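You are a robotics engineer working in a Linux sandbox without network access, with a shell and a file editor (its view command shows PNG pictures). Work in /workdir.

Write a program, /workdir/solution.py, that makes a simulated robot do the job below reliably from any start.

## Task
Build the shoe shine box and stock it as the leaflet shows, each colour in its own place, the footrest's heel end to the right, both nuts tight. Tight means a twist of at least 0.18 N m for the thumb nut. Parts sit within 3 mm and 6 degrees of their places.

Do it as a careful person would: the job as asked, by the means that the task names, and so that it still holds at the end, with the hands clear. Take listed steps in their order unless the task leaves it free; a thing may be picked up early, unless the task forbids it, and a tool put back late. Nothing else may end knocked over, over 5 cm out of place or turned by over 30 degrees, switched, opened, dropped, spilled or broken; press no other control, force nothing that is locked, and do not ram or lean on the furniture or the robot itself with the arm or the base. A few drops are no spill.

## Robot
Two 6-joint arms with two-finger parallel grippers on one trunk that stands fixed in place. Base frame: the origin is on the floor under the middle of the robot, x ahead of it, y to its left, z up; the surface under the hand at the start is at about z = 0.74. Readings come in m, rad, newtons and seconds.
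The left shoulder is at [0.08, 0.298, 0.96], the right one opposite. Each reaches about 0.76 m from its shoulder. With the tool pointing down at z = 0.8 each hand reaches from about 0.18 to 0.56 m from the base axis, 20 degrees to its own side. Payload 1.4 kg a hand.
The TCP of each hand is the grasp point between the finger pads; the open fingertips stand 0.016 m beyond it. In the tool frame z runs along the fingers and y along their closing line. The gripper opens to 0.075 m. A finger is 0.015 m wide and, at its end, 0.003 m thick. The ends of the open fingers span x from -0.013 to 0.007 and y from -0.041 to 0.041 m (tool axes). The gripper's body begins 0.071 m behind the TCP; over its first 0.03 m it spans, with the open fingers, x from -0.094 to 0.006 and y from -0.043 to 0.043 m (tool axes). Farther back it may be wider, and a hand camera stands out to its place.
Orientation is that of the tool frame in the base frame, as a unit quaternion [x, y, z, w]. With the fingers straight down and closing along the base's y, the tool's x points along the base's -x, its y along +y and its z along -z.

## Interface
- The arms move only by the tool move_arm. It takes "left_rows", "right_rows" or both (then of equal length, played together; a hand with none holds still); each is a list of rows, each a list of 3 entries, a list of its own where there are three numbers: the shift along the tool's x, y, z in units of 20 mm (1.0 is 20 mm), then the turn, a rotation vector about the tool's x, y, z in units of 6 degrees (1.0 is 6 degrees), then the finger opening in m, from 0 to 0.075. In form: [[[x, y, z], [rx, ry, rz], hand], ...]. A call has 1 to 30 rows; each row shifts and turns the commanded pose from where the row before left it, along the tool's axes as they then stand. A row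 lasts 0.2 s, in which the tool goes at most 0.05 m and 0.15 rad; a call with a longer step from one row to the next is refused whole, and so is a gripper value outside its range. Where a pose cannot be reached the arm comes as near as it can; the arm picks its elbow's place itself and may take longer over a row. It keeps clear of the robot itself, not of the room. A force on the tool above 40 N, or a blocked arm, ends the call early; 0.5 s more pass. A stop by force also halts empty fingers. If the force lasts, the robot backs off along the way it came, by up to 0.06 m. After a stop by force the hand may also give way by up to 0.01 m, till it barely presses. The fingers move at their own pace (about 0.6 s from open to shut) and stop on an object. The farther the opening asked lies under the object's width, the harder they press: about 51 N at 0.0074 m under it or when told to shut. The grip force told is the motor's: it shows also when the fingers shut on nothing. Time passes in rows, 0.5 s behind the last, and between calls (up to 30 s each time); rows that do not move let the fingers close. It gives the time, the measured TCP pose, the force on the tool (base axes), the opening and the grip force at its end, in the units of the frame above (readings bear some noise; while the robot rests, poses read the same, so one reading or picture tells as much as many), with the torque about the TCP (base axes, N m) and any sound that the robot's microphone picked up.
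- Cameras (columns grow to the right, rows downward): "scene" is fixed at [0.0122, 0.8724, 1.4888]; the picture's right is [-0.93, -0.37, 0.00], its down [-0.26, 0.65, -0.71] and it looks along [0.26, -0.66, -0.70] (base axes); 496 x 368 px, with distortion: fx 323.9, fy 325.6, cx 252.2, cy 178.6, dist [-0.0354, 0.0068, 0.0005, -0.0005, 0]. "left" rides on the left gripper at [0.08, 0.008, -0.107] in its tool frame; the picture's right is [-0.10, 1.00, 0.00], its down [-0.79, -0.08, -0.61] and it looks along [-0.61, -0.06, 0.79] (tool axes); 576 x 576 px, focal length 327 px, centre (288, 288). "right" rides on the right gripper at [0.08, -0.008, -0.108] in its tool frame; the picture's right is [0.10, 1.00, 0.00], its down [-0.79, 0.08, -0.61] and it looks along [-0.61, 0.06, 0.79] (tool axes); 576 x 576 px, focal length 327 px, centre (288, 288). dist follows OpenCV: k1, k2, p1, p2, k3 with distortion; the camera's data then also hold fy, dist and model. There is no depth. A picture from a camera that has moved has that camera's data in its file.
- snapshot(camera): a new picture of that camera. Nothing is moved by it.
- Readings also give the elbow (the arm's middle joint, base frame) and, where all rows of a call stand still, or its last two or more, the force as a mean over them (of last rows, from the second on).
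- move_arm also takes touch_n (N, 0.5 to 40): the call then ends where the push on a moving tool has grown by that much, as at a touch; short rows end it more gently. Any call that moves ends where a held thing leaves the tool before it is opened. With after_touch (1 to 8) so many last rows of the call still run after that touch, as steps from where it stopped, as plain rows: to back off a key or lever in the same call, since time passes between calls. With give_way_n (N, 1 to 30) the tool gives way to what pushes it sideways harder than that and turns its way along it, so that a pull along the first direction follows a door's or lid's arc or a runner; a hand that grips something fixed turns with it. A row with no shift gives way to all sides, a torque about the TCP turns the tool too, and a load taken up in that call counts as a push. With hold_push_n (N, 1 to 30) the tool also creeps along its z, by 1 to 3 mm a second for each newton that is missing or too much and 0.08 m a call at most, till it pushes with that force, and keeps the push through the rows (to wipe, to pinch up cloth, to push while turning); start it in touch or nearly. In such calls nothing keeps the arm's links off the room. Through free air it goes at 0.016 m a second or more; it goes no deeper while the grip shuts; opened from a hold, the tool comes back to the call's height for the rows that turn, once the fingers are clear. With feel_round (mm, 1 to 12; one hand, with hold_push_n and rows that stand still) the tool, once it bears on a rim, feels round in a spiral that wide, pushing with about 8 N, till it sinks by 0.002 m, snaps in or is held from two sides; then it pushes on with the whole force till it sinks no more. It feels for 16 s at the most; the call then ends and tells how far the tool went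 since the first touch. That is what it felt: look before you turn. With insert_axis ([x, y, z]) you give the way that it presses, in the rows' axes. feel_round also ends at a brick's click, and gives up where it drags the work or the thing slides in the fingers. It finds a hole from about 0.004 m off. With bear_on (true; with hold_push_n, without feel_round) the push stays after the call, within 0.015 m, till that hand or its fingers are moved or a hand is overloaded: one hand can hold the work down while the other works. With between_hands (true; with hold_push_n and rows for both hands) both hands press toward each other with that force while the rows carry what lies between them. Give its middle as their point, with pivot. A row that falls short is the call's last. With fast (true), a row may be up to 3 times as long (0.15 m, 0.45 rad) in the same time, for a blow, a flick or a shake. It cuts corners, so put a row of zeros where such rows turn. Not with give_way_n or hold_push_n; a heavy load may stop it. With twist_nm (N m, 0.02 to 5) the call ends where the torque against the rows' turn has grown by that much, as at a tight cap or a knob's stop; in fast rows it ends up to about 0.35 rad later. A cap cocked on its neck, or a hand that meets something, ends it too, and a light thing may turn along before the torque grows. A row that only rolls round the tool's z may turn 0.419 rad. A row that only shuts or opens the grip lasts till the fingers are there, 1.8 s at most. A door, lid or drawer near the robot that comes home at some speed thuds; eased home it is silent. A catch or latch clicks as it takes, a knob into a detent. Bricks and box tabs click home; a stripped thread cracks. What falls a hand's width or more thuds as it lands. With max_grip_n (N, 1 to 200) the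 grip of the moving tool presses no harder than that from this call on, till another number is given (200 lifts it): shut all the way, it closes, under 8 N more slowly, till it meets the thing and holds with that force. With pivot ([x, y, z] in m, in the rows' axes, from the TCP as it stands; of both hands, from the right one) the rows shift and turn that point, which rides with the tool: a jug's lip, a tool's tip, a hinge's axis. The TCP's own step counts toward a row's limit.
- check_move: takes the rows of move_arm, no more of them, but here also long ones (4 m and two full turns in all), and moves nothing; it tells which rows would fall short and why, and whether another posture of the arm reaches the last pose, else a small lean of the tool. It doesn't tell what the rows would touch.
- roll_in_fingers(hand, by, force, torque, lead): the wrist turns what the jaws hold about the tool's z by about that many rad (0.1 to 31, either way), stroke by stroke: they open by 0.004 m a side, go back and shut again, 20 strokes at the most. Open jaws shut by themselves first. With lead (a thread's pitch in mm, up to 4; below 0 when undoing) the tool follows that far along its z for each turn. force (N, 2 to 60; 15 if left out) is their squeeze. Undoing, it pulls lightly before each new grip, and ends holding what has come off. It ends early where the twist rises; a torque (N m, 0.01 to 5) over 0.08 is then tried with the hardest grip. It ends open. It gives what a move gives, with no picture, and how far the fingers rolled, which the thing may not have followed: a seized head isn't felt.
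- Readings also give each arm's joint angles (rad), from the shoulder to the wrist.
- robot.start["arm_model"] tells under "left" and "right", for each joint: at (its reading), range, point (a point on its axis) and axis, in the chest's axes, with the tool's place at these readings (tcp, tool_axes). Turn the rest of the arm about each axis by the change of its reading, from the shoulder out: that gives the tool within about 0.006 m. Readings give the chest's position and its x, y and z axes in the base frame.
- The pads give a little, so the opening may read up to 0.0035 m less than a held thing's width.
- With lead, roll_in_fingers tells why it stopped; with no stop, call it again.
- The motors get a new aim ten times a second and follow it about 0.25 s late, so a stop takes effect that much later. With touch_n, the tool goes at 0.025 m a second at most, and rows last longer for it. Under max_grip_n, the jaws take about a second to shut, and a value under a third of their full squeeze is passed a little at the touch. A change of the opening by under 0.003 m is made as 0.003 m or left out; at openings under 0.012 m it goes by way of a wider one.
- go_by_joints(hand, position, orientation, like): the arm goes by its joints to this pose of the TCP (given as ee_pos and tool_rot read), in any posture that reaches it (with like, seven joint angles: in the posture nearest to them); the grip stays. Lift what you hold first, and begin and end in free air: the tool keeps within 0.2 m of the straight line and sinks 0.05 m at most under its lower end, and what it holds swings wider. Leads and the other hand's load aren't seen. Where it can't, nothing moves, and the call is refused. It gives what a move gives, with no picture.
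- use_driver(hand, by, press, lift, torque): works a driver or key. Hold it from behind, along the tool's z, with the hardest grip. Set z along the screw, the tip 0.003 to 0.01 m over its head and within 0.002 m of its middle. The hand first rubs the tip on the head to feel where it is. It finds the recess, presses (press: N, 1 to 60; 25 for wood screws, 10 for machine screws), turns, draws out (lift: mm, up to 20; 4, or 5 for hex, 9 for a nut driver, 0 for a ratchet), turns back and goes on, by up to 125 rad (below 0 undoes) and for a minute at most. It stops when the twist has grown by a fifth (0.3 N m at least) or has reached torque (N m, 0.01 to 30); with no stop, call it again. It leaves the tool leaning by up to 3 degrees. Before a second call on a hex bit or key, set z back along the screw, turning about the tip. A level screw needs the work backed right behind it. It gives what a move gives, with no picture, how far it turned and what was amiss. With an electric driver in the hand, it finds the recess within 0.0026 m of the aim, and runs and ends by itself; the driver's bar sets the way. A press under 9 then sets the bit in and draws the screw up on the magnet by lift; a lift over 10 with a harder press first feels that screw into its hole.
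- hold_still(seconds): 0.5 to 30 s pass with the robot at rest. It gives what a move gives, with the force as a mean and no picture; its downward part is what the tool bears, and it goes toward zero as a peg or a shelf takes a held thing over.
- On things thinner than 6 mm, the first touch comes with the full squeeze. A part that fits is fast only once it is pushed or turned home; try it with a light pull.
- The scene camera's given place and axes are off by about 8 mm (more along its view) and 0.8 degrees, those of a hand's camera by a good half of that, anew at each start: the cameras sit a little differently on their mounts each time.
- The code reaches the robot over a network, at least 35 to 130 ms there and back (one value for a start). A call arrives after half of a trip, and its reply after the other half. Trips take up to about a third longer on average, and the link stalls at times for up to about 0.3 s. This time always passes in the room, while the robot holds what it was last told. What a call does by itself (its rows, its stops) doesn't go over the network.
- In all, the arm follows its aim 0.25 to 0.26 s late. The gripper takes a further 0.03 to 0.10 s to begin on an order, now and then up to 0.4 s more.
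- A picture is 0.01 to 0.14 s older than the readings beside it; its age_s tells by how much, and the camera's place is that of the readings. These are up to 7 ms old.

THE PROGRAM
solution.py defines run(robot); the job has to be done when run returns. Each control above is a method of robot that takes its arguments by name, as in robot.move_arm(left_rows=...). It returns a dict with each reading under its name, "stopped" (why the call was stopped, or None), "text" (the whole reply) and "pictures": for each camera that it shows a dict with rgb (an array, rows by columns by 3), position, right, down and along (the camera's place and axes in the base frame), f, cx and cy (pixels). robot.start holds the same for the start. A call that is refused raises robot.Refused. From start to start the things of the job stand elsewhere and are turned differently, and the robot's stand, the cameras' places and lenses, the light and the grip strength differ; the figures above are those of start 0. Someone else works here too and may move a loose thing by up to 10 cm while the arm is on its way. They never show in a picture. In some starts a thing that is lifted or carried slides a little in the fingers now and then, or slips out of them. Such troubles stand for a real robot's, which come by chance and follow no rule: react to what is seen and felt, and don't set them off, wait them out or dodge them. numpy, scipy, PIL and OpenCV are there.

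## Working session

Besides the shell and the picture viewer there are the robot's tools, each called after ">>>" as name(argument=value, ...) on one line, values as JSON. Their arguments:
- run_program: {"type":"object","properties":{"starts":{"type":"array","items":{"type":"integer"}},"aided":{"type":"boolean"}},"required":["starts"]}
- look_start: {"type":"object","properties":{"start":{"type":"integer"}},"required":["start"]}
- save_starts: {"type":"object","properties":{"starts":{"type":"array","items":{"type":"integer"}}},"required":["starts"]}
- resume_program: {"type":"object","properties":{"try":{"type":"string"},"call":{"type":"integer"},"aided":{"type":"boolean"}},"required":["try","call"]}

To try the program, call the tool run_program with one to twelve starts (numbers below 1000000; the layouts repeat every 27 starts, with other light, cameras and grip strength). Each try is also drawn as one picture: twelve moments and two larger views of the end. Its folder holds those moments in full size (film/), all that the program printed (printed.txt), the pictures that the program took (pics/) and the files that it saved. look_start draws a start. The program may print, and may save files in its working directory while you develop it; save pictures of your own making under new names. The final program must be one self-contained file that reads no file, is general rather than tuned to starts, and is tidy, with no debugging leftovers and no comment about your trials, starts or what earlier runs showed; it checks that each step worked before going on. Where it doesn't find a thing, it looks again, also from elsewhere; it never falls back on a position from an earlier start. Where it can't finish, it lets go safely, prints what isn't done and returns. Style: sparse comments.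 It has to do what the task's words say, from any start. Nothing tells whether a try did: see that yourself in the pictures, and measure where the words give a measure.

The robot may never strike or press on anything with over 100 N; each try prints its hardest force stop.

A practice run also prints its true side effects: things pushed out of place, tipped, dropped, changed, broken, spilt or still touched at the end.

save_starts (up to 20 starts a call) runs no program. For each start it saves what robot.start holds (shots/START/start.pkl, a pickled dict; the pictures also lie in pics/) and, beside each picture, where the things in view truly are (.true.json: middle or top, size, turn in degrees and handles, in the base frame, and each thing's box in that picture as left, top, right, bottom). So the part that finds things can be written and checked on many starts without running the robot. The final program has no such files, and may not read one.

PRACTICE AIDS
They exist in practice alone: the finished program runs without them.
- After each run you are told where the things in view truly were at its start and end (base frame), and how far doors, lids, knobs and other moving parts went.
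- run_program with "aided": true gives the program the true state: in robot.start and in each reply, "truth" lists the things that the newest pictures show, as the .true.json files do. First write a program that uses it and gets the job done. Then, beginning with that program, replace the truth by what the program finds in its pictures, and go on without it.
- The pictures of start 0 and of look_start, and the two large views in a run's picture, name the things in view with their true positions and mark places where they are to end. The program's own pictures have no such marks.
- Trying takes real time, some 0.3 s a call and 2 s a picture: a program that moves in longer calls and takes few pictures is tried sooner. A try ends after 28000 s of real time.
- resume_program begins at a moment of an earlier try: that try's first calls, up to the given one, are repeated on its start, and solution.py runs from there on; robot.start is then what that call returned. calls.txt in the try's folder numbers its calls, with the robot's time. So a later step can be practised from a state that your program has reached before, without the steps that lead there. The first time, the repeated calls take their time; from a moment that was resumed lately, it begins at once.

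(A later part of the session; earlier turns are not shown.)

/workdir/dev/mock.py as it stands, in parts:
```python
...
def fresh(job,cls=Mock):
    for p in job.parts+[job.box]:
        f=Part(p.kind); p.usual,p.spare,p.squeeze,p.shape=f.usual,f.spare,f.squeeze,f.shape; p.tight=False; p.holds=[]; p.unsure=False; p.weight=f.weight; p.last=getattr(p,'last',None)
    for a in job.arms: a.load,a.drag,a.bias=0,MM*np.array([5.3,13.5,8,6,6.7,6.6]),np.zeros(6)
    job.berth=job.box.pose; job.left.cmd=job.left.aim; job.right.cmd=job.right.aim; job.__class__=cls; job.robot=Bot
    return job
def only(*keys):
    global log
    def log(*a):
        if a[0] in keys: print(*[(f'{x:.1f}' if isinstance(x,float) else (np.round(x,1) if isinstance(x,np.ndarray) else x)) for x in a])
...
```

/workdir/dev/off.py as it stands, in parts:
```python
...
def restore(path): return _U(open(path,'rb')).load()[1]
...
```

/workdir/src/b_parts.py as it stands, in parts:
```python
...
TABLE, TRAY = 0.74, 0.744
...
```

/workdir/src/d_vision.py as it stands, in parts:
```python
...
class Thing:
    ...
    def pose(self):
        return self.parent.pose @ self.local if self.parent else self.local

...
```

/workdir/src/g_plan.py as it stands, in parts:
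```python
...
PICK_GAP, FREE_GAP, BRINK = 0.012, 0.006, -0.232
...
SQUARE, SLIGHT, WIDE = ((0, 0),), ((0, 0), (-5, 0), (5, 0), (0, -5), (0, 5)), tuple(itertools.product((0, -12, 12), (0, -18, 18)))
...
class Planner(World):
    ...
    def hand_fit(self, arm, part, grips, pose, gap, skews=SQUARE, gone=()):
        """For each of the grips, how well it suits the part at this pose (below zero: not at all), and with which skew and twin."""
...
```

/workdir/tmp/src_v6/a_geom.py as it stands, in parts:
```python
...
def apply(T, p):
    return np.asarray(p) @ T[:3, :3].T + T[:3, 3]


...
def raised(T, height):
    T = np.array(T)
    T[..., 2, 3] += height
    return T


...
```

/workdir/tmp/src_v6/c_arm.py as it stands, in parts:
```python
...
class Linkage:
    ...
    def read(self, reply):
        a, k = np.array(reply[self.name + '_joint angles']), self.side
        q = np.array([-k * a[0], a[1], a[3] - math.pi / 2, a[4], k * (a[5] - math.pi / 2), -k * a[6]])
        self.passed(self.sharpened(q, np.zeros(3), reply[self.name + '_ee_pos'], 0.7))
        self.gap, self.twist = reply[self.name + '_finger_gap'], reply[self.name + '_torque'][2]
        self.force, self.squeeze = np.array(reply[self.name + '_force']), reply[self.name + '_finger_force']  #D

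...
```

View /workdir/tmp/a.png

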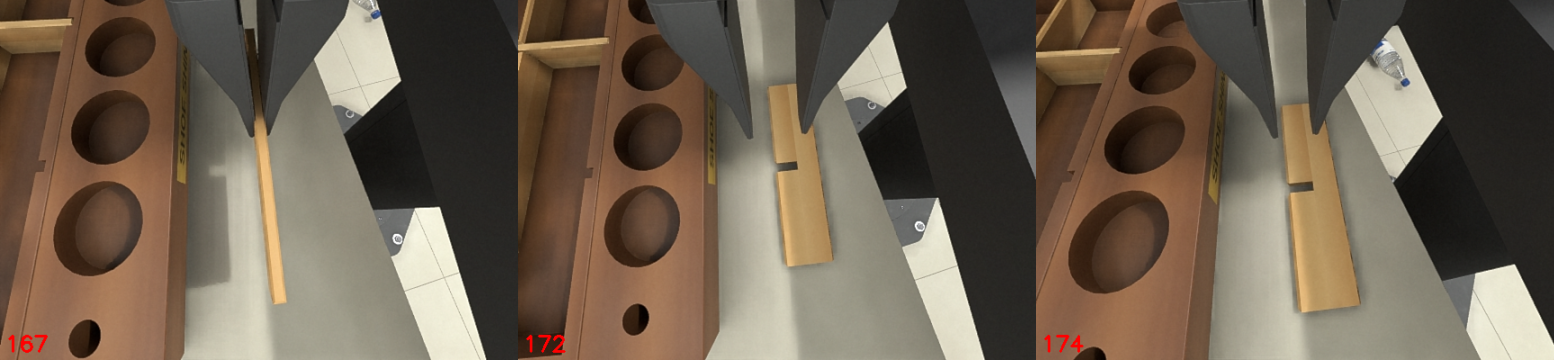

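```bash
cd /workdir && export OMP_NUM_THREADS=1 OPENBLAS_NUM_THREADS=1 && for f in runs/0[12]*/log.txt; do grep -E "PLAN|TROUBLE|REFIT|RESULT" $f | grep -A3 -E "PLAN (short|long) divider.* 74[04]\. *\]" | cut -c1-110 | sed "s|^|${f:5:11} |"; done | head -40; cat > tmp/t.py <<'EOF'
exec(open('/workdir/dev/top2.py').read())
only()
for c in (189,199,209):
  job,_,p=restore(f'runs/028_start76/seek{c}.pk'); job=fresh(job)
  print(p.pose[:3,3]*1e3,p.pose[2,:3],(apply(p.pose,p.shape.skin)[:,2].min()-TABLE)*1e3)
  for dz in (0,.001,.002,.003):
    print(dz,[job.hand_fit(arm,p,p.spare,raised(p.pose,dz),PICK_GAP,SLIGHT)[0].max() for arm in job.arms])
EOF
python3 tmp/t.py
```

```text
020_start14 [116] PLAN long divider 2.3 left [ 0.5  0.3 31.9] 14.3 (0, 0) [520. 480. 740.] False
020_start14 [123] PLAN long divider 1.9 left [-2.9  0.  22.5] 21.0 (0, 0) False False
020_start14 [163] REFIT long divider q 0.79 -> 0.92 [ -0.9  -1.8   1.  -98.1  34.    1. ]
020_start14 [167] RESULT long divider [   0.4   -0.    15.9  -16.1 -104.     1.7]
020_start14 --
020_start14 [226] PLAN short divider 1.9 right [-21.1  -0.2  17.1] 5.8 (0, 0) [ 500. -220.  740.] False
020_start14 [233] PLAN short divider 2.0 right [13.1  0.  23.8] 14.0 (0, 0) False False
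020_start14 [257] RESULT short divider [-0.1  0.9  0.2 -3.8 -4.9  0.8]
020_start14 [257] PLAN short divider 1.6 left [-30.9   0.   30.5] 21.0 (5, 0) False False
020_start18 [442] PLAN short divider 2.3 left [26.8  0.4 29.2] 3.5 (0, 0) [320. 140. 740.] False
020_start18 [444] REFIT short divider q 0.69 -> 0.89 [   9.9   -6.2   17.4 -222.5 -390.4   -8.5]
020_start18 [449] PLAN short divider 2.1 right [15.  0. 24.] 0.0 (0, 0) False False
020_start18 [460] REFIT short divider q 0.74 -> 0.87 [ -6.8   1.3 -17.4  -7.1  45.   -0.5]
021_start1/ [149] PLAN short divider 1.1 left [-38.6   0.   29.6] 5.0 35.0 (5, 0) [560. 180. 740.] False
021_start1/ [163] PLAN short divider 2.1 left [-15.   0.  24.] 5.0 0.0 (0, 0) False False
021_start1/ [192] RESULT short divider [  1.5   0.8   0.1   1.1 -40.5   1.4]
021_start1/ [201] PLAN upright 1.8 left [ 0.   3.8 87.1] 16.0 28.0 (0, 0) False False
021_start4/ [72] PLAN long divider 2.3 left [-1.3 -0.1 22.6] 4.3 7.2 (0, 0) [480. 240. 740.] False
021_start4/ [79] PLAN long divider 2.1 left [ 0.  0. 23.] 5.0 0.0 (0, 0) False False
021_start4/ [92] TROUBLE fitting the long divider the right arm was stopped: it fell short
021_start4/ [95] PLAN long divider 2.3 left [ 0.3  0.  24. ] 4.3 0.6 (0, 0) False False
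021_start4/ --
021_start4/ [113] PLAN long divider 2.1 left [ 0.6  0.1 23.8] 4.3 0.7 (0, 0) [560. 100. 740.] False
021_start4/ [121] PLAN long divider 2.0 left [ 0.  0. 23.] 5.0 0.0 (0, 0) False False
021_start4/ [135] TROUBLE fitting the long divider the right arm was stopped: it fell short
021_start4/ [138] PLAN long divider 2.3 left [-0.2 -0.1 25.3] 4.3 0.1 (0, 0) False False
021_start4/ --
021_start4/ [156] PLAN long divider 2.1 left [-0.  -0.1 25.2] 4.3 0.2 (0, 0) [560. 100. 740.] False
021_start4/ [164] PLAN long divider 2.0 left [ 0.  0. 23.] 5.0 0.0 (0, 0) False False
021_start4/ [178] TROUBLE fitting the long divider the right arm was stopped: it fell short
021_start4/ [181] PLAN long divider 2.2 left [ 0.  -0.1 21. ] 4.3 0.3 (0, 0) False False
021_start4/ --
021_start4/ [199] PLAN long divider 2.0 left [ 0.2 -0.1 20.9] 4.3 0.4 (0, 0) [560. 100. 740.] False
021_start4/ [207] PLAN long divider 2.0 left [ 0.  0. 23.] 5.0 0.0 (0, 0) False False
021_start4/ [221] TROUBLE fitting the long divider the right arm was stopped: it fell short
021_start4/ [224] PLAN long divider 2.1 left [-0.3 -0.1 23.1] 4.3 0.2 (0, 0) [560. 100. 740.] False
028_start60 [82] PLAN short divider 1.9 left [16.   0.  30.9] 5.0 7.0 (5, 0) [260.  80. 740.] False
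028_start60 [90] REFIT short divider q 0.68 -> 0.94 [  -1.3   -4.5   -6.6 -211.8   21.1    3.7]
028_start60 [95] PLAN short divider 2.1 right [-15.   0.  24.] 5.0 0.0 (0, 0) False False
028_start60 [129] RESULT short divider [-1.5  1.5 -0.  -2.7 49.5  3.4]
[243.61  41.88 738.94] [-0.02 -1.    0.01] -4.919018650317852
0 [np.float64(-0.9149999999999999), np.float64(-0.9149999999999999)]
0.001 [np.float64(-0.9149999999999999), np.float64(-0.9149999999999999)]
0.002 [np.float64(-0.9149999999999999), np.float64(-0.9149999999999999)]
0.003 [np.float64(0.768067855981336), np.float64(0.7560000947551849)]
[212.62  38.91 730.87] [-0.1   0.99  0.  ] -17.877906886857975
0 [np.float64(-0.9149999999999999), np.float64(-0.9149999999999999)]
0.001 [np.float64(-0.9149999999999999), np.float64(-0.9149999999999999)]
0.002 [np.float64(-0.9149999999999999), np.float64(-0.9149999999999999)]
0.003 [np.float64(-0.9149999999999999), np.float64(-0.9149999999999999)]
[243.71  40.3  736.39] [ 0.06  0.99 -0.09] -12.287142893174119
0 [np.float64(-0.9149999999999999), np.float64(-0.9149999999999999)]
0.001 [np.float64(-0.9149999999999999), np.float64(-0.9149999999999999)]
0.002 [np.float64(-0.9149999999999999), np.float64(-0.9149999999999999)]
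0.003 [np.float64(-0.9149999999999999), np.float64(-0.9149999999999999)]
```

```bash
cd /workdir; wc -l src/*.py; cat src/f_world.py
```

```text
   266 src/a_geom.py
   240 src/b_parts.py
   152 src/c_arm.py
   363 src/d_vision.py
   141 src/e_motion.py
   446 src/f_world.py
   428 src/g_plan.py
   313 src/h_job.py
   353 src/i_job.py
    11 src/z_run.py
  2713 total


# ---------------------------------------------------------------- what stands where

def spread(across, up, tilt, yaw):
    """A pose covariance from spreads in mm and degrees."""
    return np.diag([across * MM, across * MM, up * MM, tilt * DEG, tilt * DEG, yaw * DEG]) ** 2


MAP = 400, 250
DIVIDERS, LOOSE = ('long divider', 'short divider'), ('brush', 'carton', 'flask')
STOCK = LOOSE + ('jar', 'dauber')
ROUND, TILTS = 24, (-28, -14, -7, 0, 7, 14, 21, 28, 35, 42, 49, 56, 62, 67)
COLOURS = {('brush', 'black'): 'black', ('brush', 'brown'): 'chestnut', ('brush', 'natural'): 'beech',
           ('carton', 'blue'): 'blue', ('carton', 'green'): 'green',
           ('jar', 'black'): 'black', ('jar', 'brown'): 'mocha', ('jar', 'oxblood'): 'oxblood', ('jar', 'neutral'): 'cream',
           ('dauber', 'black'): 'black', ('dauber', 'natural'): 'beech'}


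def along(yaw, width, places, heights, y=0):
    """Grasps (x, y, z, yaw, width, cost) along a line of a part, the best first; in mm and degrees."""
    return [(x, y, z, yaw, width, 0.1 * (i + j) + 0.002 * width) for i, x in enumerate(places) for j, z in enumerate(heights)]


def both_ways(holds):
    return holds + [(-x, -y, z, yaw + 180, width, cost) for x, y, z, yaw, width, cost in holds]


# For each kind: its shape, its turns of symmetry, the squeeze that it bears and its grasps.
KINDS = {'box': (make_box, 1, 200, both_ways(along(0, 66, (0, 50, -50, 100, -100), (29,), -62.5)
                                             + along(0, 9, (0, 75, -75, 100, -100), (29,), 92.5)
                                             + along(90, 9, (58,), (29,), 135.5) + along(90, 9, (58,), (29,), -135.5))),
         'footrest': (make_footrest, 1, 200, both_ways(along(0, 50, (0, -30, 30, -60, 60), (3, 7)))),
         'flask': (make_flask, 2, 30, along(0, 48, (0, -12, -27), (42, 48, 54))),
         'brush': (make_brush, 2, 200, along(0, 48, (0, -12, -25), (40.5, 42.5))),
         'carton': (make_carton, 2, 10, along(0, 48, (0, -12, -27), (42, 48, 54, 58))),
         'jar': (make_jar, ROUND, 200, along(0, 40, (0,), (32, 37, 41))),
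         'upright': (make_upright, 2, 200, along(90, 16, (0,), (80, 92, 102)) + along(0, 50, (0,), (80, 92, 102))),
         'nut': (make_nut, ROUND, 200, along(0, 25, (0,), (9.5, 11))),
         'long divider': (lambda: make_divider(134.5, (-44.5, 44.5), True), 2, 200, along(0, 5, (0, -20, -70), (14, 20))),
         'short divider': (lambda: make_divider(61.5, (0,), False), 2, 200, along(0, 5, (15, -28, -34), (15, 22))),
         'dauber': (make_dauber, ROUND, 200, along(0, 24, (0,), (62, 65)))}

# Where a part that has fallen over can be pinched from any side: x, z, the axis across, the width, and the fingertips' depth.
PINCHES = {'footrest': [(x, 6, 1, 50, 5) for x in (-100, -40, 40, 100)] + [(x, 6, 2, 12, 9) for x in (-142, 40, 142)],
           'flask': [(x, z, 1, 48, 7) for x in (-22, 22) for z in (15, 45)] + [(x, 31.7, 2, 63.5, -6) for x in (-27, 27)],
           'brush': [(x, 37, 1, 48, 7) for x in (-22, 0, 22)] + [(x, 24, 2, 48, -6) for x in (-22, 22)],
           'carton': [(x, z, 1, 48, 7) for x in (-22, 22) for z in (15, 45)] + [(x, 32, 2, 64, -6) for x in (-22, 22)],
           'jar': [(0, z, 1, 40, 7) for z in (9, 23, 37)],
           'upright': [(0, z, k, width, 6) for z in (42, 70, 98) for k, width in ((0, 16), (1, 50))],
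           'nut': [(0, 6, 1, 25, 5)],
           'long divider': [(x, 14.6, k, width, depth) for x in (-90, -20, 20, 90) for k, width, depth in ((1, 5, 7), (2, 30, 1.2))],
           'short divider': [(x, 14.6, k, width, depth) for x in (-45, -22, 22, 45) for k, width, depth in ((1, 5, 7), (2, 30, 1.2))],
           'dauber': [(0, 62, 1, 24, 7)] + [(0, z, 1, 12, 4) for z in (15, 35)]}
WEIGHTS = {'footrest': 1.8, 'flask': 1.4, 'upright': 0.6, 'brush': 0.5, 'jar': 0.5, 'carton': 0.4}
Grips = namedtuple('Grips', 'grasps widths costs')
TIP = 15.4 * MM


class Part(Thing):
    def __init__(self, kind, colour=None):
        make, self.folds, self.squeeze, holds = KINDS[kind]
        super().__init__(f'{colour} {kind}' if colour else kind, make(), COLOURS.get((kind, colour)))
        self.kind, self.weight, self.seat, self.last, self.tight = kind, WEIGHTS.get(kind, 0.1), None, None, False
        self.holds, self.unsure = [], False
        self.twins = np.array([flat(0, 0, 0, 2 * math.pi * k / self.folds) for k in range(self.folds)])
        rows = [(flat(0, 0, z * MM, yaw * DEG) @ tool_down(x * MM, y * MM, 0, 0, tilt) @ frame(-PAD * EZ), width * MM,
                 cost + 0.5 * (tilt / 40) ** 2 + 0.003 * abs(tilt))
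                for x, y, z, yaw, width, cost in holds for tilt in TILTS]
        self.usual = Grips(*map(np.array, zip(*rows)))
        for x, z, k, width, depth in PINCHES.get(kind, ()):
            for side, angle in itertools.product((1, -1)[:1 + (self.folds != ROUND)], range(0, 360, 15)):
                across = np.eye(3)[k] * side
                ahead = turn(across * angle * DEG) @ np.eye(3)[k - 1]
                rows.append((frame((x * MM, 0, z * MM), np.c_[cross(across, ahead), across, ahead]) @ frame((depth * MM - TIP) * EZ), width * MM, 0.8))
        self.spare = Grips(*map(np.array, zip(*rows)))

    @property
    def upright(self):
        return self.pose[2, 2] > 0.97

    @property
    def holder(self):
        return self.parent if isinstance(self.parent, Arm) else None

    def lengthwise(self, pose):
        """How far a long part may be mistaken along itself."""
        slip = np.r_[pose[:3, 0], 0, 0, 0] * 0.08 * self.shape.hi[0]
        return np.outer(slip, slip)

    def doubt(self, across, up, tilt, yaw):
        return spread(across, up, tilt, 0 if self.folds == ROUND and self.local is not None and self.upright else yaw)


def cell_of(points):
    return tuple(np.clip(np.rint((points[..., k] + at) / 0.004), 0, n - 1).astype(np.int32) for k, at, n in zip((1, 0), (0.8, 0), MAP))


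def make_kit():
    return ([Part('footrest'), Part('flask')] + [Part(*key) for key in COLOURS if key[0] != 'dauber']
            + [Part(kind) for kind in ('upright', 'nut') * 2 + ('long divider',) + ('short divider',) * 2]
            + [Part('dauber', colour) for colour in ('natural', 'black')])


class World:
    """The robot, the things around it and what the pictures tell of them."""

    CELL = 0.005

    def __init__(self, robot):
        self.robot = robot
        self.left, self.right = self.arms = [Arm(name, self) for name in ('left', 'right')]
        self.box, self.leaflet = Part('box'), Thing('leaflet', make_leaflet())
        self.trays = [Thing('parts tray', make_tray(123, PARTS_HOLDERS)), Thing('stock tray', make_tray(138, STOCK_HOLDERS))]
        self.parts = make_kit()
        self.things = [self.box, self.leaflet] + self.trays + self.parts
        self.belief = Belief(self.arms, self.things + [arm.hand for arm in self.arms])

    def call(self, control, **arguments):
        reply = getattr(self.robot, control)(**arguments)
        for arm in self.arms:
            arm.read(reply)
        return reply

    def other(self, arm):
        return self.right if arm is self.left else self.left

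    def known(self, *but):
        return [t for t in self.things if t.local is not None and t not in but]

    @property
    def cargo(self):
        return [p for p in self.parts if p.parent is self.box]

    def put(self, thing, pose, covariance, parent=None):
        thing.parent, thing.local = parent, inv(parent.pose) @ pose if parent else pose
        R = np.kron(np.eye(2), parent.pose[:3, :3] if parent else np.eye(3))
        self.belief.reset(thing.span, R.T @ covariance @ R)

    def loosen(self, thing, covariance):
        R = np.kron(np.eye(2), thing.parent.pose[:3, :3] if thing.parent else np.eye(3))
        self.belief.widen(thing.span, R.T @ covariance @ R)

    def picture(self, arm, strained=False):
        picture = self.robot.snapshot(camera=arm.name)['pictures'][arm.name]
        arm.q = arm.sharpened(arm.q, arm.mount[:3, 3], picture['position'], 0.4)
        self.belief.shake(arm, 2.5 if strained else 1)
        return View(arm, picture, [(shape, pose, -6 * MM) for shape, pose in self.other(arm).bodies()])

    def screens(self, thing):
        bodies = [(t.shape, t.pose, 0.25 * MM) for t in self.known(thing)]
        return lambda view: bodies + view.robot(thing is not view.arm.hand)

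    def match(self, view, thing, slack=0):
        view.refresh()
        A, S = self.belief.relative(view, thing)
        return A, Match([view], thing.shape, thing.pose, S + slack, self.screens(thing))

    def track(self, view, thing, least=0.55, slack=None):
        """Fit a thing in a picture and learn from it; None where too little of it is in view."""
        A, match = self.match(view, thing)
        if not match.enough:
            return None
        if slack is not None and (match.quality < least + 0.2 or match.surprise > 16):
            wider = self.match(view, thing, slack)[1]
            if wider.quality > max(least + 0.05, match.quality + 0.03 - 0.003 * match.surprise):
                self.loosen(thing, slack)
                match = wider
        log('track', view.arm.name, thing.name, f'q {match.quality:.2f} n {match.count:.0f} s {match.surprise:.0f}', match.nudge * 1e3)
        if match.quality < least or match.surprise > 45:
            return False
        keep = np.eye(6)
        if thing in self.parts:
            # The size of a small thing in the picture tells little of its distance.
            ray = np.r_[apply(thing.pose, thing.shape.middle) - view.eye, 0, 0, 0]
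            ray *= norm(ray) / view.f / thing.shape.reach * (2 if thing.holder else 1)
            keep -= np.outer(match.H @ ray, ray) / (1 + ray @ match.H @ ray)
        self.belief.absorb(A, keep @ match.H, keep @ match.g)
        view.refresh()
        return True

    def touch(self, thing, base, point):
        """Learn that the thing's underside rests on this point of the base."""
        point, size, H = apply(base.pose, point), len(self.belief.P), np.diag([0, 0, 1 / 0.0003, 0, 0, 0]) ** 2
        self.belief.absorb(thing.sway(point, size) - base.sway(point, size), H, H[2] * apply(inv(thing.pose), point)[2])

    def refit(self, view, thing, starts, S, handicap=lambda pose: 0):
        """Move the thing to where it fits best near one of the starts, if that is clearly better than where it is."""
        stay = self.match(view, thing)[1]
        if stay.quality > 0.85 or not stay.enough:
            return False

        def beats(fit):
            gain = 0.12 if thing.kind in DIVIDERS else 0.07 + 0.6 / math.sqrt(fit.count + 1)
            return fit.quality - handicap(fit.pose) > max(0.5, stay.quality + gain) and fit.count > 0.4 * stay.count

        fits = [Match([view], thing.shape, T, S, self.screens(thing)) for T in starts]
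        fits = [m for m in fits if beats(m) and not self.collides(thing, m.pose)]
        if fits:
            best = max(fits, key=lambda m: m.quality * m.count / (m.count + 8) - handicap(m.pose))
            log('REFIT', thing.name, f'q {stay.quality:.2f} -> {best.quality:.2f}', offset(best.pose, thing.pose) * 1e3)
            self.put(thing, best.pose, S * 0.2, thing.parent)
        return bool(fits)

    def ground(self, xy):
        on_tray = [np.all(np.abs(apply(inv(t.pose), (*xy, TABLE))[:2]) < t.shape.hi[:2]) for t in self.trays if t.local is not None]
        return TRAY if any(on_tray) else TABLE

    def relief(self, *but):
        """The height of what stands on the table, cell by cell."""
        top = np.full(MAP, TABLE, np.float32)
        for hull in sorted((apply(t.pose, h) for t in self.known(*but) if not isinstance(t.parent, Arm) for h in t.shape.hulls),
                           key=lambda h: h[:, 2].max()):
            cv2.fillConvexPoly(top, cv2.convexHull(np.stack(cell_of(hull)[::-1], 1)), float(hull[:, 2].max()))
        return top

    def floor_plan(self, *but, front=-0.19):
        """A function that tells how far points of the table top are from its edges and from all that stands on it."""
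        free = (self.relief(*but) < TRAY + 0.003).astype(np.uint8)
        for xs, ys in (((front, -2), (-2, 2)), ((-2, 2), (-0.62, -2))):
            beyond = apply(self.aisle, [(x, y, 0) for x in xs for y in ys])
            cv2.fillConvexPoly(free, cv2.convexHull(np.rint((beyond[:, :2] + (0, 0.8)) / 0.004).astype(np.int32)), 0)
        gaps = cv2.distanceTransform(free, cv2.DIST_L2, 5) * 0.004
        return lambda points: gaps[cell_of(points)]

    def layers(self, thing, views, corner, size):
        """A function that gives, for each level, how much the views agree on the thing's colours in each cell."""
        evidence = [v.evidence(thing, self.known(thing, *self.trays)) for v in views]

        @cache
        def layer(level):
            total = sum(v.on_plane(e, shifted(corner, level * 0.004 * EZ), self.CELL, size) for v, e in zip(views, evidence))
            return np.pad(np.exp((total[..., 0] - 0.06 * len(views)) / (total[..., 1] + 0.05 * len(views))) - 0.2, 50)
        return layer

    def tumbles(self, part, views, around, reach, most):
        """Like guesses, for a part that may lie any way up on whatever stands around a point."""
        rng, top, n = np.random.default_rng(len(views)), self.relief(part), int((2.5 * reach + part.shape.reach) / self.CELL)
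        corner = flat(*(around[:2] - n * self.CELL), TABLE)
        layer = self.layers(part, views, corner, (2 * n, 2 * n))
        volume = np.array([layer(k) for k in range(55)])
        skin, inside, halo = (p - part.shape.middle for p in (part.shape.skin[:70], part.shape.probes[0], part.shape.halo))

        def mean(points):
            i, j, k = np.moveaxis(np.rint((points - corner[:3, 3]) / (self.CELL, self.CELL, 0.004)).astype(int) + (50, 50, 0), -1, 0)
            return (volume[np.clip(k, 0, 54), np.clip(j, 0, 2 * n + 99), np.clip(i, 0, 2 * n + 99)] * (k >= 0)).mean(1)

        count = 20000
        faces = np.array([about(0, a * math.pi / 2) for a in (0, 0, 1, 2, 3)] + [about(1, a * math.pi / 2) for a in (1, 3)])
        rest, lean = faces[rng.integers(7, size=count)], rng.normal(size=(count, 3)) * rng.choice([0, 0, 0.15, 0.45], (count, 1))
        lean[:, 2] = rng.uniform(-math.pi, math.pi, count)
        xy = around[:2] + rng.normal(size=(count, 2)) * reach * rng.choice([0.4, 1], (count, 1))
        for step in (0.012, 0.008, 0.005, 0.003, 0):
            T = np.tile(np.eye(4), (len(xy), 1, 1))
            T[:, :2, 3], T[:, :3, :3] = xy, about(2, lean[:, 2]) @ about(1, lean[:, 1]) @ about(0, lean[:, 0]) @ rest
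            points = carried(T, skin)
            T[:, 2, 3] = (top[cell_of(points)] - points[..., 2]).max(1)
            points = carried(T, inside)
            scores = mean(points) - 0.6 * mean(carried(T, halo)) - 0.04 * np.linalg.norm(xy - around[:2], axis=1) / reach
            scores -= 0.03 * np.minimum(np.abs(lean[:, :2]).sum(1) / 0.1, 1)
            marks = np.c_[points.mean(1), points.std(1), 0.015 * T[:, 2, 2]]
            order, kept = np.argsort(-scores)[:3000], []
            while len(order) and len(kept) < (150 if step else most):
                kept.append(order[0])
                order = order[np.linalg.norm(marks[order] - marks[order[0]], axis=1) > 0.009]
            if step:
                k = np.repeat(kept, 40)
                noise = rng.normal(size=(len(k), 5)) * step * (np.arange(len(k)) % 40 > 0)[:, None]
                noise[:, 2:4] *= rng.random((len(k), 1)) < 0.5
                xy, lean, rest = xy[k] + noise[:, :2], lean[k] + noise[:, 2:] / part.shape.reach, rest[k]
        return [(float(scores[k]), T[k] @ frame(-part.shape.middle)) for k in kept]

    def guesses(self, thing, views, rests, yaws, window, most):
        """Poses at which the pictures have the thing's colours, the likeliest first."""
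        origin, x0, x1, y0, y1 = window
        corner = flat(*apply(origin, (x0, y0, 0))[:2], 0, yaw_of(origin))
        size = int((x1 - x0) / self.CELL), int((y1 - y0) / self.CELL)
        layer = self.layers(thing, views, corner, size)

        def mean(points):
            cells = np.rint(points / (self.CELL, self.CELL, 0.004)).astype(int) + (50, 50, 0)
            return sum(layer(k)[j:j + size[1], i:i + size[0]] for i, j, k in cells) / len(cells)

        inside, beside = thing.shape.probes
        poses = [flat(0, 0, 0, yaw) @ rest for rest in rests for yaw in yaws]
        scores = np.array([mean(apply(T, inside)) - 0.8 * mean(apply(T, beside)) for T in poses])
        middles = np.array([apply(T, thing.shape.middle) for T in poses])
        corners = np.array([apply(T, inside) for T in poses]) - middles[:, None]
        found = []
        while len(found) < most and scores.max() > 0.06:
            k, j, i = np.unravel_index(scores.argmax(), scores.shape)
            found.append((float(scores[k, j, i]), corner @ shifted(poses[k], (i * self.CELL, j * self.CELL, 0))))
            apart = [np.linalg.norm(corners - corners[k] * (s, s, 1), axis=2).max(1) for s in (1, -1)[:1 + (thing.folds > 1)]]
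            for n in np.flatnonzero(np.min(apart, 0) < 0.5 * thing.shape.reach):
                u, v = np.rint((middles[k, :2] - middles[n, :2]) / self.CELL).astype(int) + (i, j)
                cv2.circle(scores[n], (int(u), int(v)), int(2 + thing.shape.reach / 0.025), 0, -1)
        return found

    def tint(self, thing, pose, views, paint=None):
        """From 0 to 1, how well the thing's surface would have its colours at this pose."""
        screens = self.screens(thing)
        found = [v.likeness(paint or thing.paint_of(p))[pixels] for v in views
                 for p, pixels in v.patches(thing.shape, pose, screens(v)) if not paint or p == 'own']
        found = np.concatenate(found + [np.zeros(3)])
        return float(found.mean())

    def right_way_up(self, carton, pose, views):
        """The pose or its upside-down twin, whichever has the carton's white print on the upper half."""
        spots, screens = MM * np.array(list(itertools.product(range(-24, 25, 3), (-24.6, 24.6), range(35, 54, 2)))), self.screens(carton)

        def paleness(T):
            points, colours = apply(T, spots), [np.ones((20, 3))]
            for view in self.best_views(carton, pose, views, 6):
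                seen = points[view.sees(points, screens(view) + [(carton.shape, T, 0)])]
                colours.append(view.light[tuple(np.rint(view.project(seen)).astype(int).T[::-1])] + 1e-6)
            return np.mean(np.vstack(colours).min(1) / np.vstack(colours).max(1)) + 0.02 * T[2, 2]

        return max(pose, pose @ frame(2 * carton.shape.middle, about(0, math.pi)), key=paleness)

    def best_views(self, thing, pose, views, most):
        screens, points = self.screens(thing), apply(pose, thing.shape.probes[0])
        worth = [v.sees(points, screens(v)).mean() ** 2 / norm(v.eye - pose[:3, 3]) for v in views]
        return [views[k] for k in np.argsort(worth)[::-1][:most] if worth[k] > 0.2]

    def collides(self, thing, pose):
        points = apply(pose, thing.shape.skin)
        return any(t.shape.buries(apply(inv(t.pose), points)).mean() > 0.08 for t in self.known(thing))

    def find(self, part, views, window, around=None, reach=0.0):
        """Search the pictures for a part that stands in the window or lies around a point; tells whether it was found."""
        part.parent = part.local = None
        size, turns = norm(part.shape.hi[:2]), part.folds != ROUND
        steps = 2 * int(math.pi * size / part.folds / 0.008) + 2 if turns else 1
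        rest = flat(0, 0, TRAY + (0.008 if part.kind == 'footrest' else 0.001))
        standing = self.guesses(part, views, [rest], np.arange(steps) * 2 * math.pi / part.folds / steps, window, 9)
        searches = [(standing, spread(4, 2.5, 1.2, turns * min(14, 0.4 / size)))]
        if reach:
            searches.append((self.tumbles(part, views, around, reach, 16), spread(4, 3, *[min(9, 0.3 / part.shape.reach)] * 2)))
        best = 0.28, None
        for leads, S in searches:
            bar = -1
            for score, pose in leads:
                if score < bar:
                    break
                near, M = self.best_views(part, pose, views, 4), moved_to(pose[:3, 3], apply(pose, part.shape.middle))
                match = Match(near, part.shape, pose, M @ S @ M.T + part.lengthwise(pose), self.screens(part))
                if match.count < 15 or self.collides(part, match.pose):
                    continue
                tint = self.tint(part, match.pose, near)
                merit = min(match.quality, match.quality ** 2 / 0.6) * tint ** 0.6 * (0.8 + 0.4 * score) * match.count / (match.count + 10)
                # The leaflet's print is easily taken for a part in front of it.
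                merit *= min(1, 0.5 + 6 * self.leaflet.shape.distance(apply(inv(self.leaflet.pose) @ match.pose, part.shape.skin)).mean())
                log('find', part.name, f'{score:.2f} q {match.quality:.2f} n {match.count:.0f} tint {tint:.2f} m {merit:.2f}', match.pose[:3, 3] * 1e3, match.pose[:3, 2], yaw_of(match.pose) / DEG)
                if merit > best[0] + 0.02 * (leads is not standing):
                    best, bar = (merit, match.pose), score * (merit + 0.15) * (leads is standing)
        if best[1] is not None:
            pose = self.right_way_up(part, best[1], views) if part.kind == 'carton' else best[1]
            self.put(part, pose, spread(1.5, 1, 1, 2 * (turns or pose[2, 2] < 0.97)))
        return best[1] is not None

    def revisit(self, views, things):
        """Learn from earlier pictures, those that are surest of their place first."""
        now, left = [(arm.q, arm.slack) for arm in self.arms], list(views)

        def recall(view):
            view.arm.q, view.arm.slack = view.q, view.slack
            self.belief.shake(view.arm)
            view.refresh()
            return sum(view.sees(apply(t.pose, t.shape.probes[0]), view.robot()).mean() ** 2 / np.trace(self.belief.relative(view, t)[1][:3, :3])
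                       for t in things if t not in self.parts)

        while left:
            view = max(left, key=recall)
            left.remove(view)
            recall(view)
            for thing in [view.arm.hand] * (view.gap > OPEN - 0.001) + things:
                self.track(view, thing, 0.5)
        for arm, (q, slack) in zip(self.arms, now):
            arm.q, arm.slack = q, slack
            self.belief.shake(arm)

    def find_box(self, views):
        best = 70, self.box.local
        leads = [(score, pose, view) for view in views for score, pose in
                 self.guesses(self.box, [view], [flat(0, 0, TABLE)], np.arange(30) * 6 * DEG, (np.eye(4), 0.2, 0.8, -0.4, 0.4), 1)]
        for _, pose, view in sorted(leads, key=lambda lead: -lead[0]):
            for yaw in (0, math.pi):
                self.box.local = pose @ flat(0, 0, 0, yaw)
                match = Match([view], self.box.shape, self.box.pose, spread(12, 14, 3, 5), self.screens(self.box))
                merit = match.count * (match.quality - 0.6)
                log('box', view.arm.name, f'q {match.quality:.2f} n {match.count:.0f}', match.pose[:3, 3] * 1e3, yaw_of(match.pose) / DEG)
                if merit > best[0]:
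                    best = merit, flat(*match.pose[:2, 3], TABLE, yaw_of(match.pose))
            if best[0] > 170:
                break
        self.box.local = best[1]
        if best[0] > 70:
            self.put(self.box, best[1], spread(25, 0, 0, 5))
        return best[0] > 70

    def find_trays(self, views):
        """Put each tray where it fits a picture best; gives these pictures, or None if a tray is missing."""
        y, clearest = self.box.pose[1, 3], []
        for tray, side in zip(self.trays, (1, -1)):
            window, best = (np.eye(4), 0.15, 0.75, *sorted((y + side * 0.15, y + side * 0.55))), (0, None, None)
            for _, pose in self.guesses(tray, views, [flat(0, 0, TABLE)], np.arange(-30, 31, 3) * DEG, window, 3):
                for view in self.best_views(tray, pose, views, 3):
                    match = Match([view], tray.shape, pose, spread(12, 3, 0.6, 3), self.screens(tray))
                    log('tray', f'q {match.quality:.2f} n {match.count:.0f}', match.pose[:3, 3] * 1e3, yaw_of(match.pose) / DEG)
                    best = max(best, (match.count * (match.quality - 0.4), match.pose, view), key=lambda option: option[0])
            if best[0] < 10:
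                return None
            self.put(tray, flat(*best[1][:2, 3], TABLE, yaw_of(best[1])), spread(8, 0.3, 0, 1.5))
            clearest.append(best[2])
        return clearest

    def calibrate(self, views):
        """Learn the arms' errors from the box and the trays, and find the leaflet."""
        for arm in self.arms:
            self.belief.reset(arm.span, np.diag(0.4 * arm.SPREAD) ** 2)
        self.put(self.box, self.box.pose, spread(6, 0, 0, 1))
        self.revisit(views, [self.box])
        for tray, view in zip(self.trays, self.find_trays(views) or ()):
            self.revisit([view], [self.box, tray])
        for _ in range(2):
            self.revisit(views, [self.box] + self.trays)
        behind = self.aisle @ flat(0.225, 0, 0)
        match = Match(self.best_views(self.box, self.box.pose, views, 6), self.leaflet.shape, behind, spread(25, 1, 0.5, 4),
                      self.screens(self.leaflet))
        log('leaflet', f'q {match.quality:.2f} n {match.count:.0f}', (inv(self.aisle) @ match.pose)[:3, 3] * 1e3, match.nudge[3:] / DEG)
        self.put(self.leaflet, match.pose if match.quality > 0.4 else behind, spread(3, 1, 0.5, 1))

    @property
    def aisle(self):
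        """The middle of the free strip between the trays, with x along it."""
        ends = [apply(t.pose, (0, -side * t.shape.hi[1], 0)) for t, side in zip(self.trays, (1, -1))]
        return flat(*np.mean(ends, 0)[:2], TABLE, np.mean([yaw_of(t.pose) for t in self.trays]))

    def tell_colours(self, kind, views):
        """Give each found part of a kind the colour that suits the whole set best."""
        parts = [p for p in self.parts if p.kind == kind and p.local is not None and p.parent is None]
        labels = [(p.name, p.colour) for p in parts]
        fit = np.log([[0.02 + self.tint(p, p.pose, views, colour) for _, colour in labels] for p in parts])
        log('colours', kind, np.exp(fit).round(2).tolist())
        for part, k in zip(parts, max(itertools.permutations(range(len(parts))), key=lambda o: fit[np.arange(len(o)), o].sum())):
            part.name, part.colour = labels[k]
```

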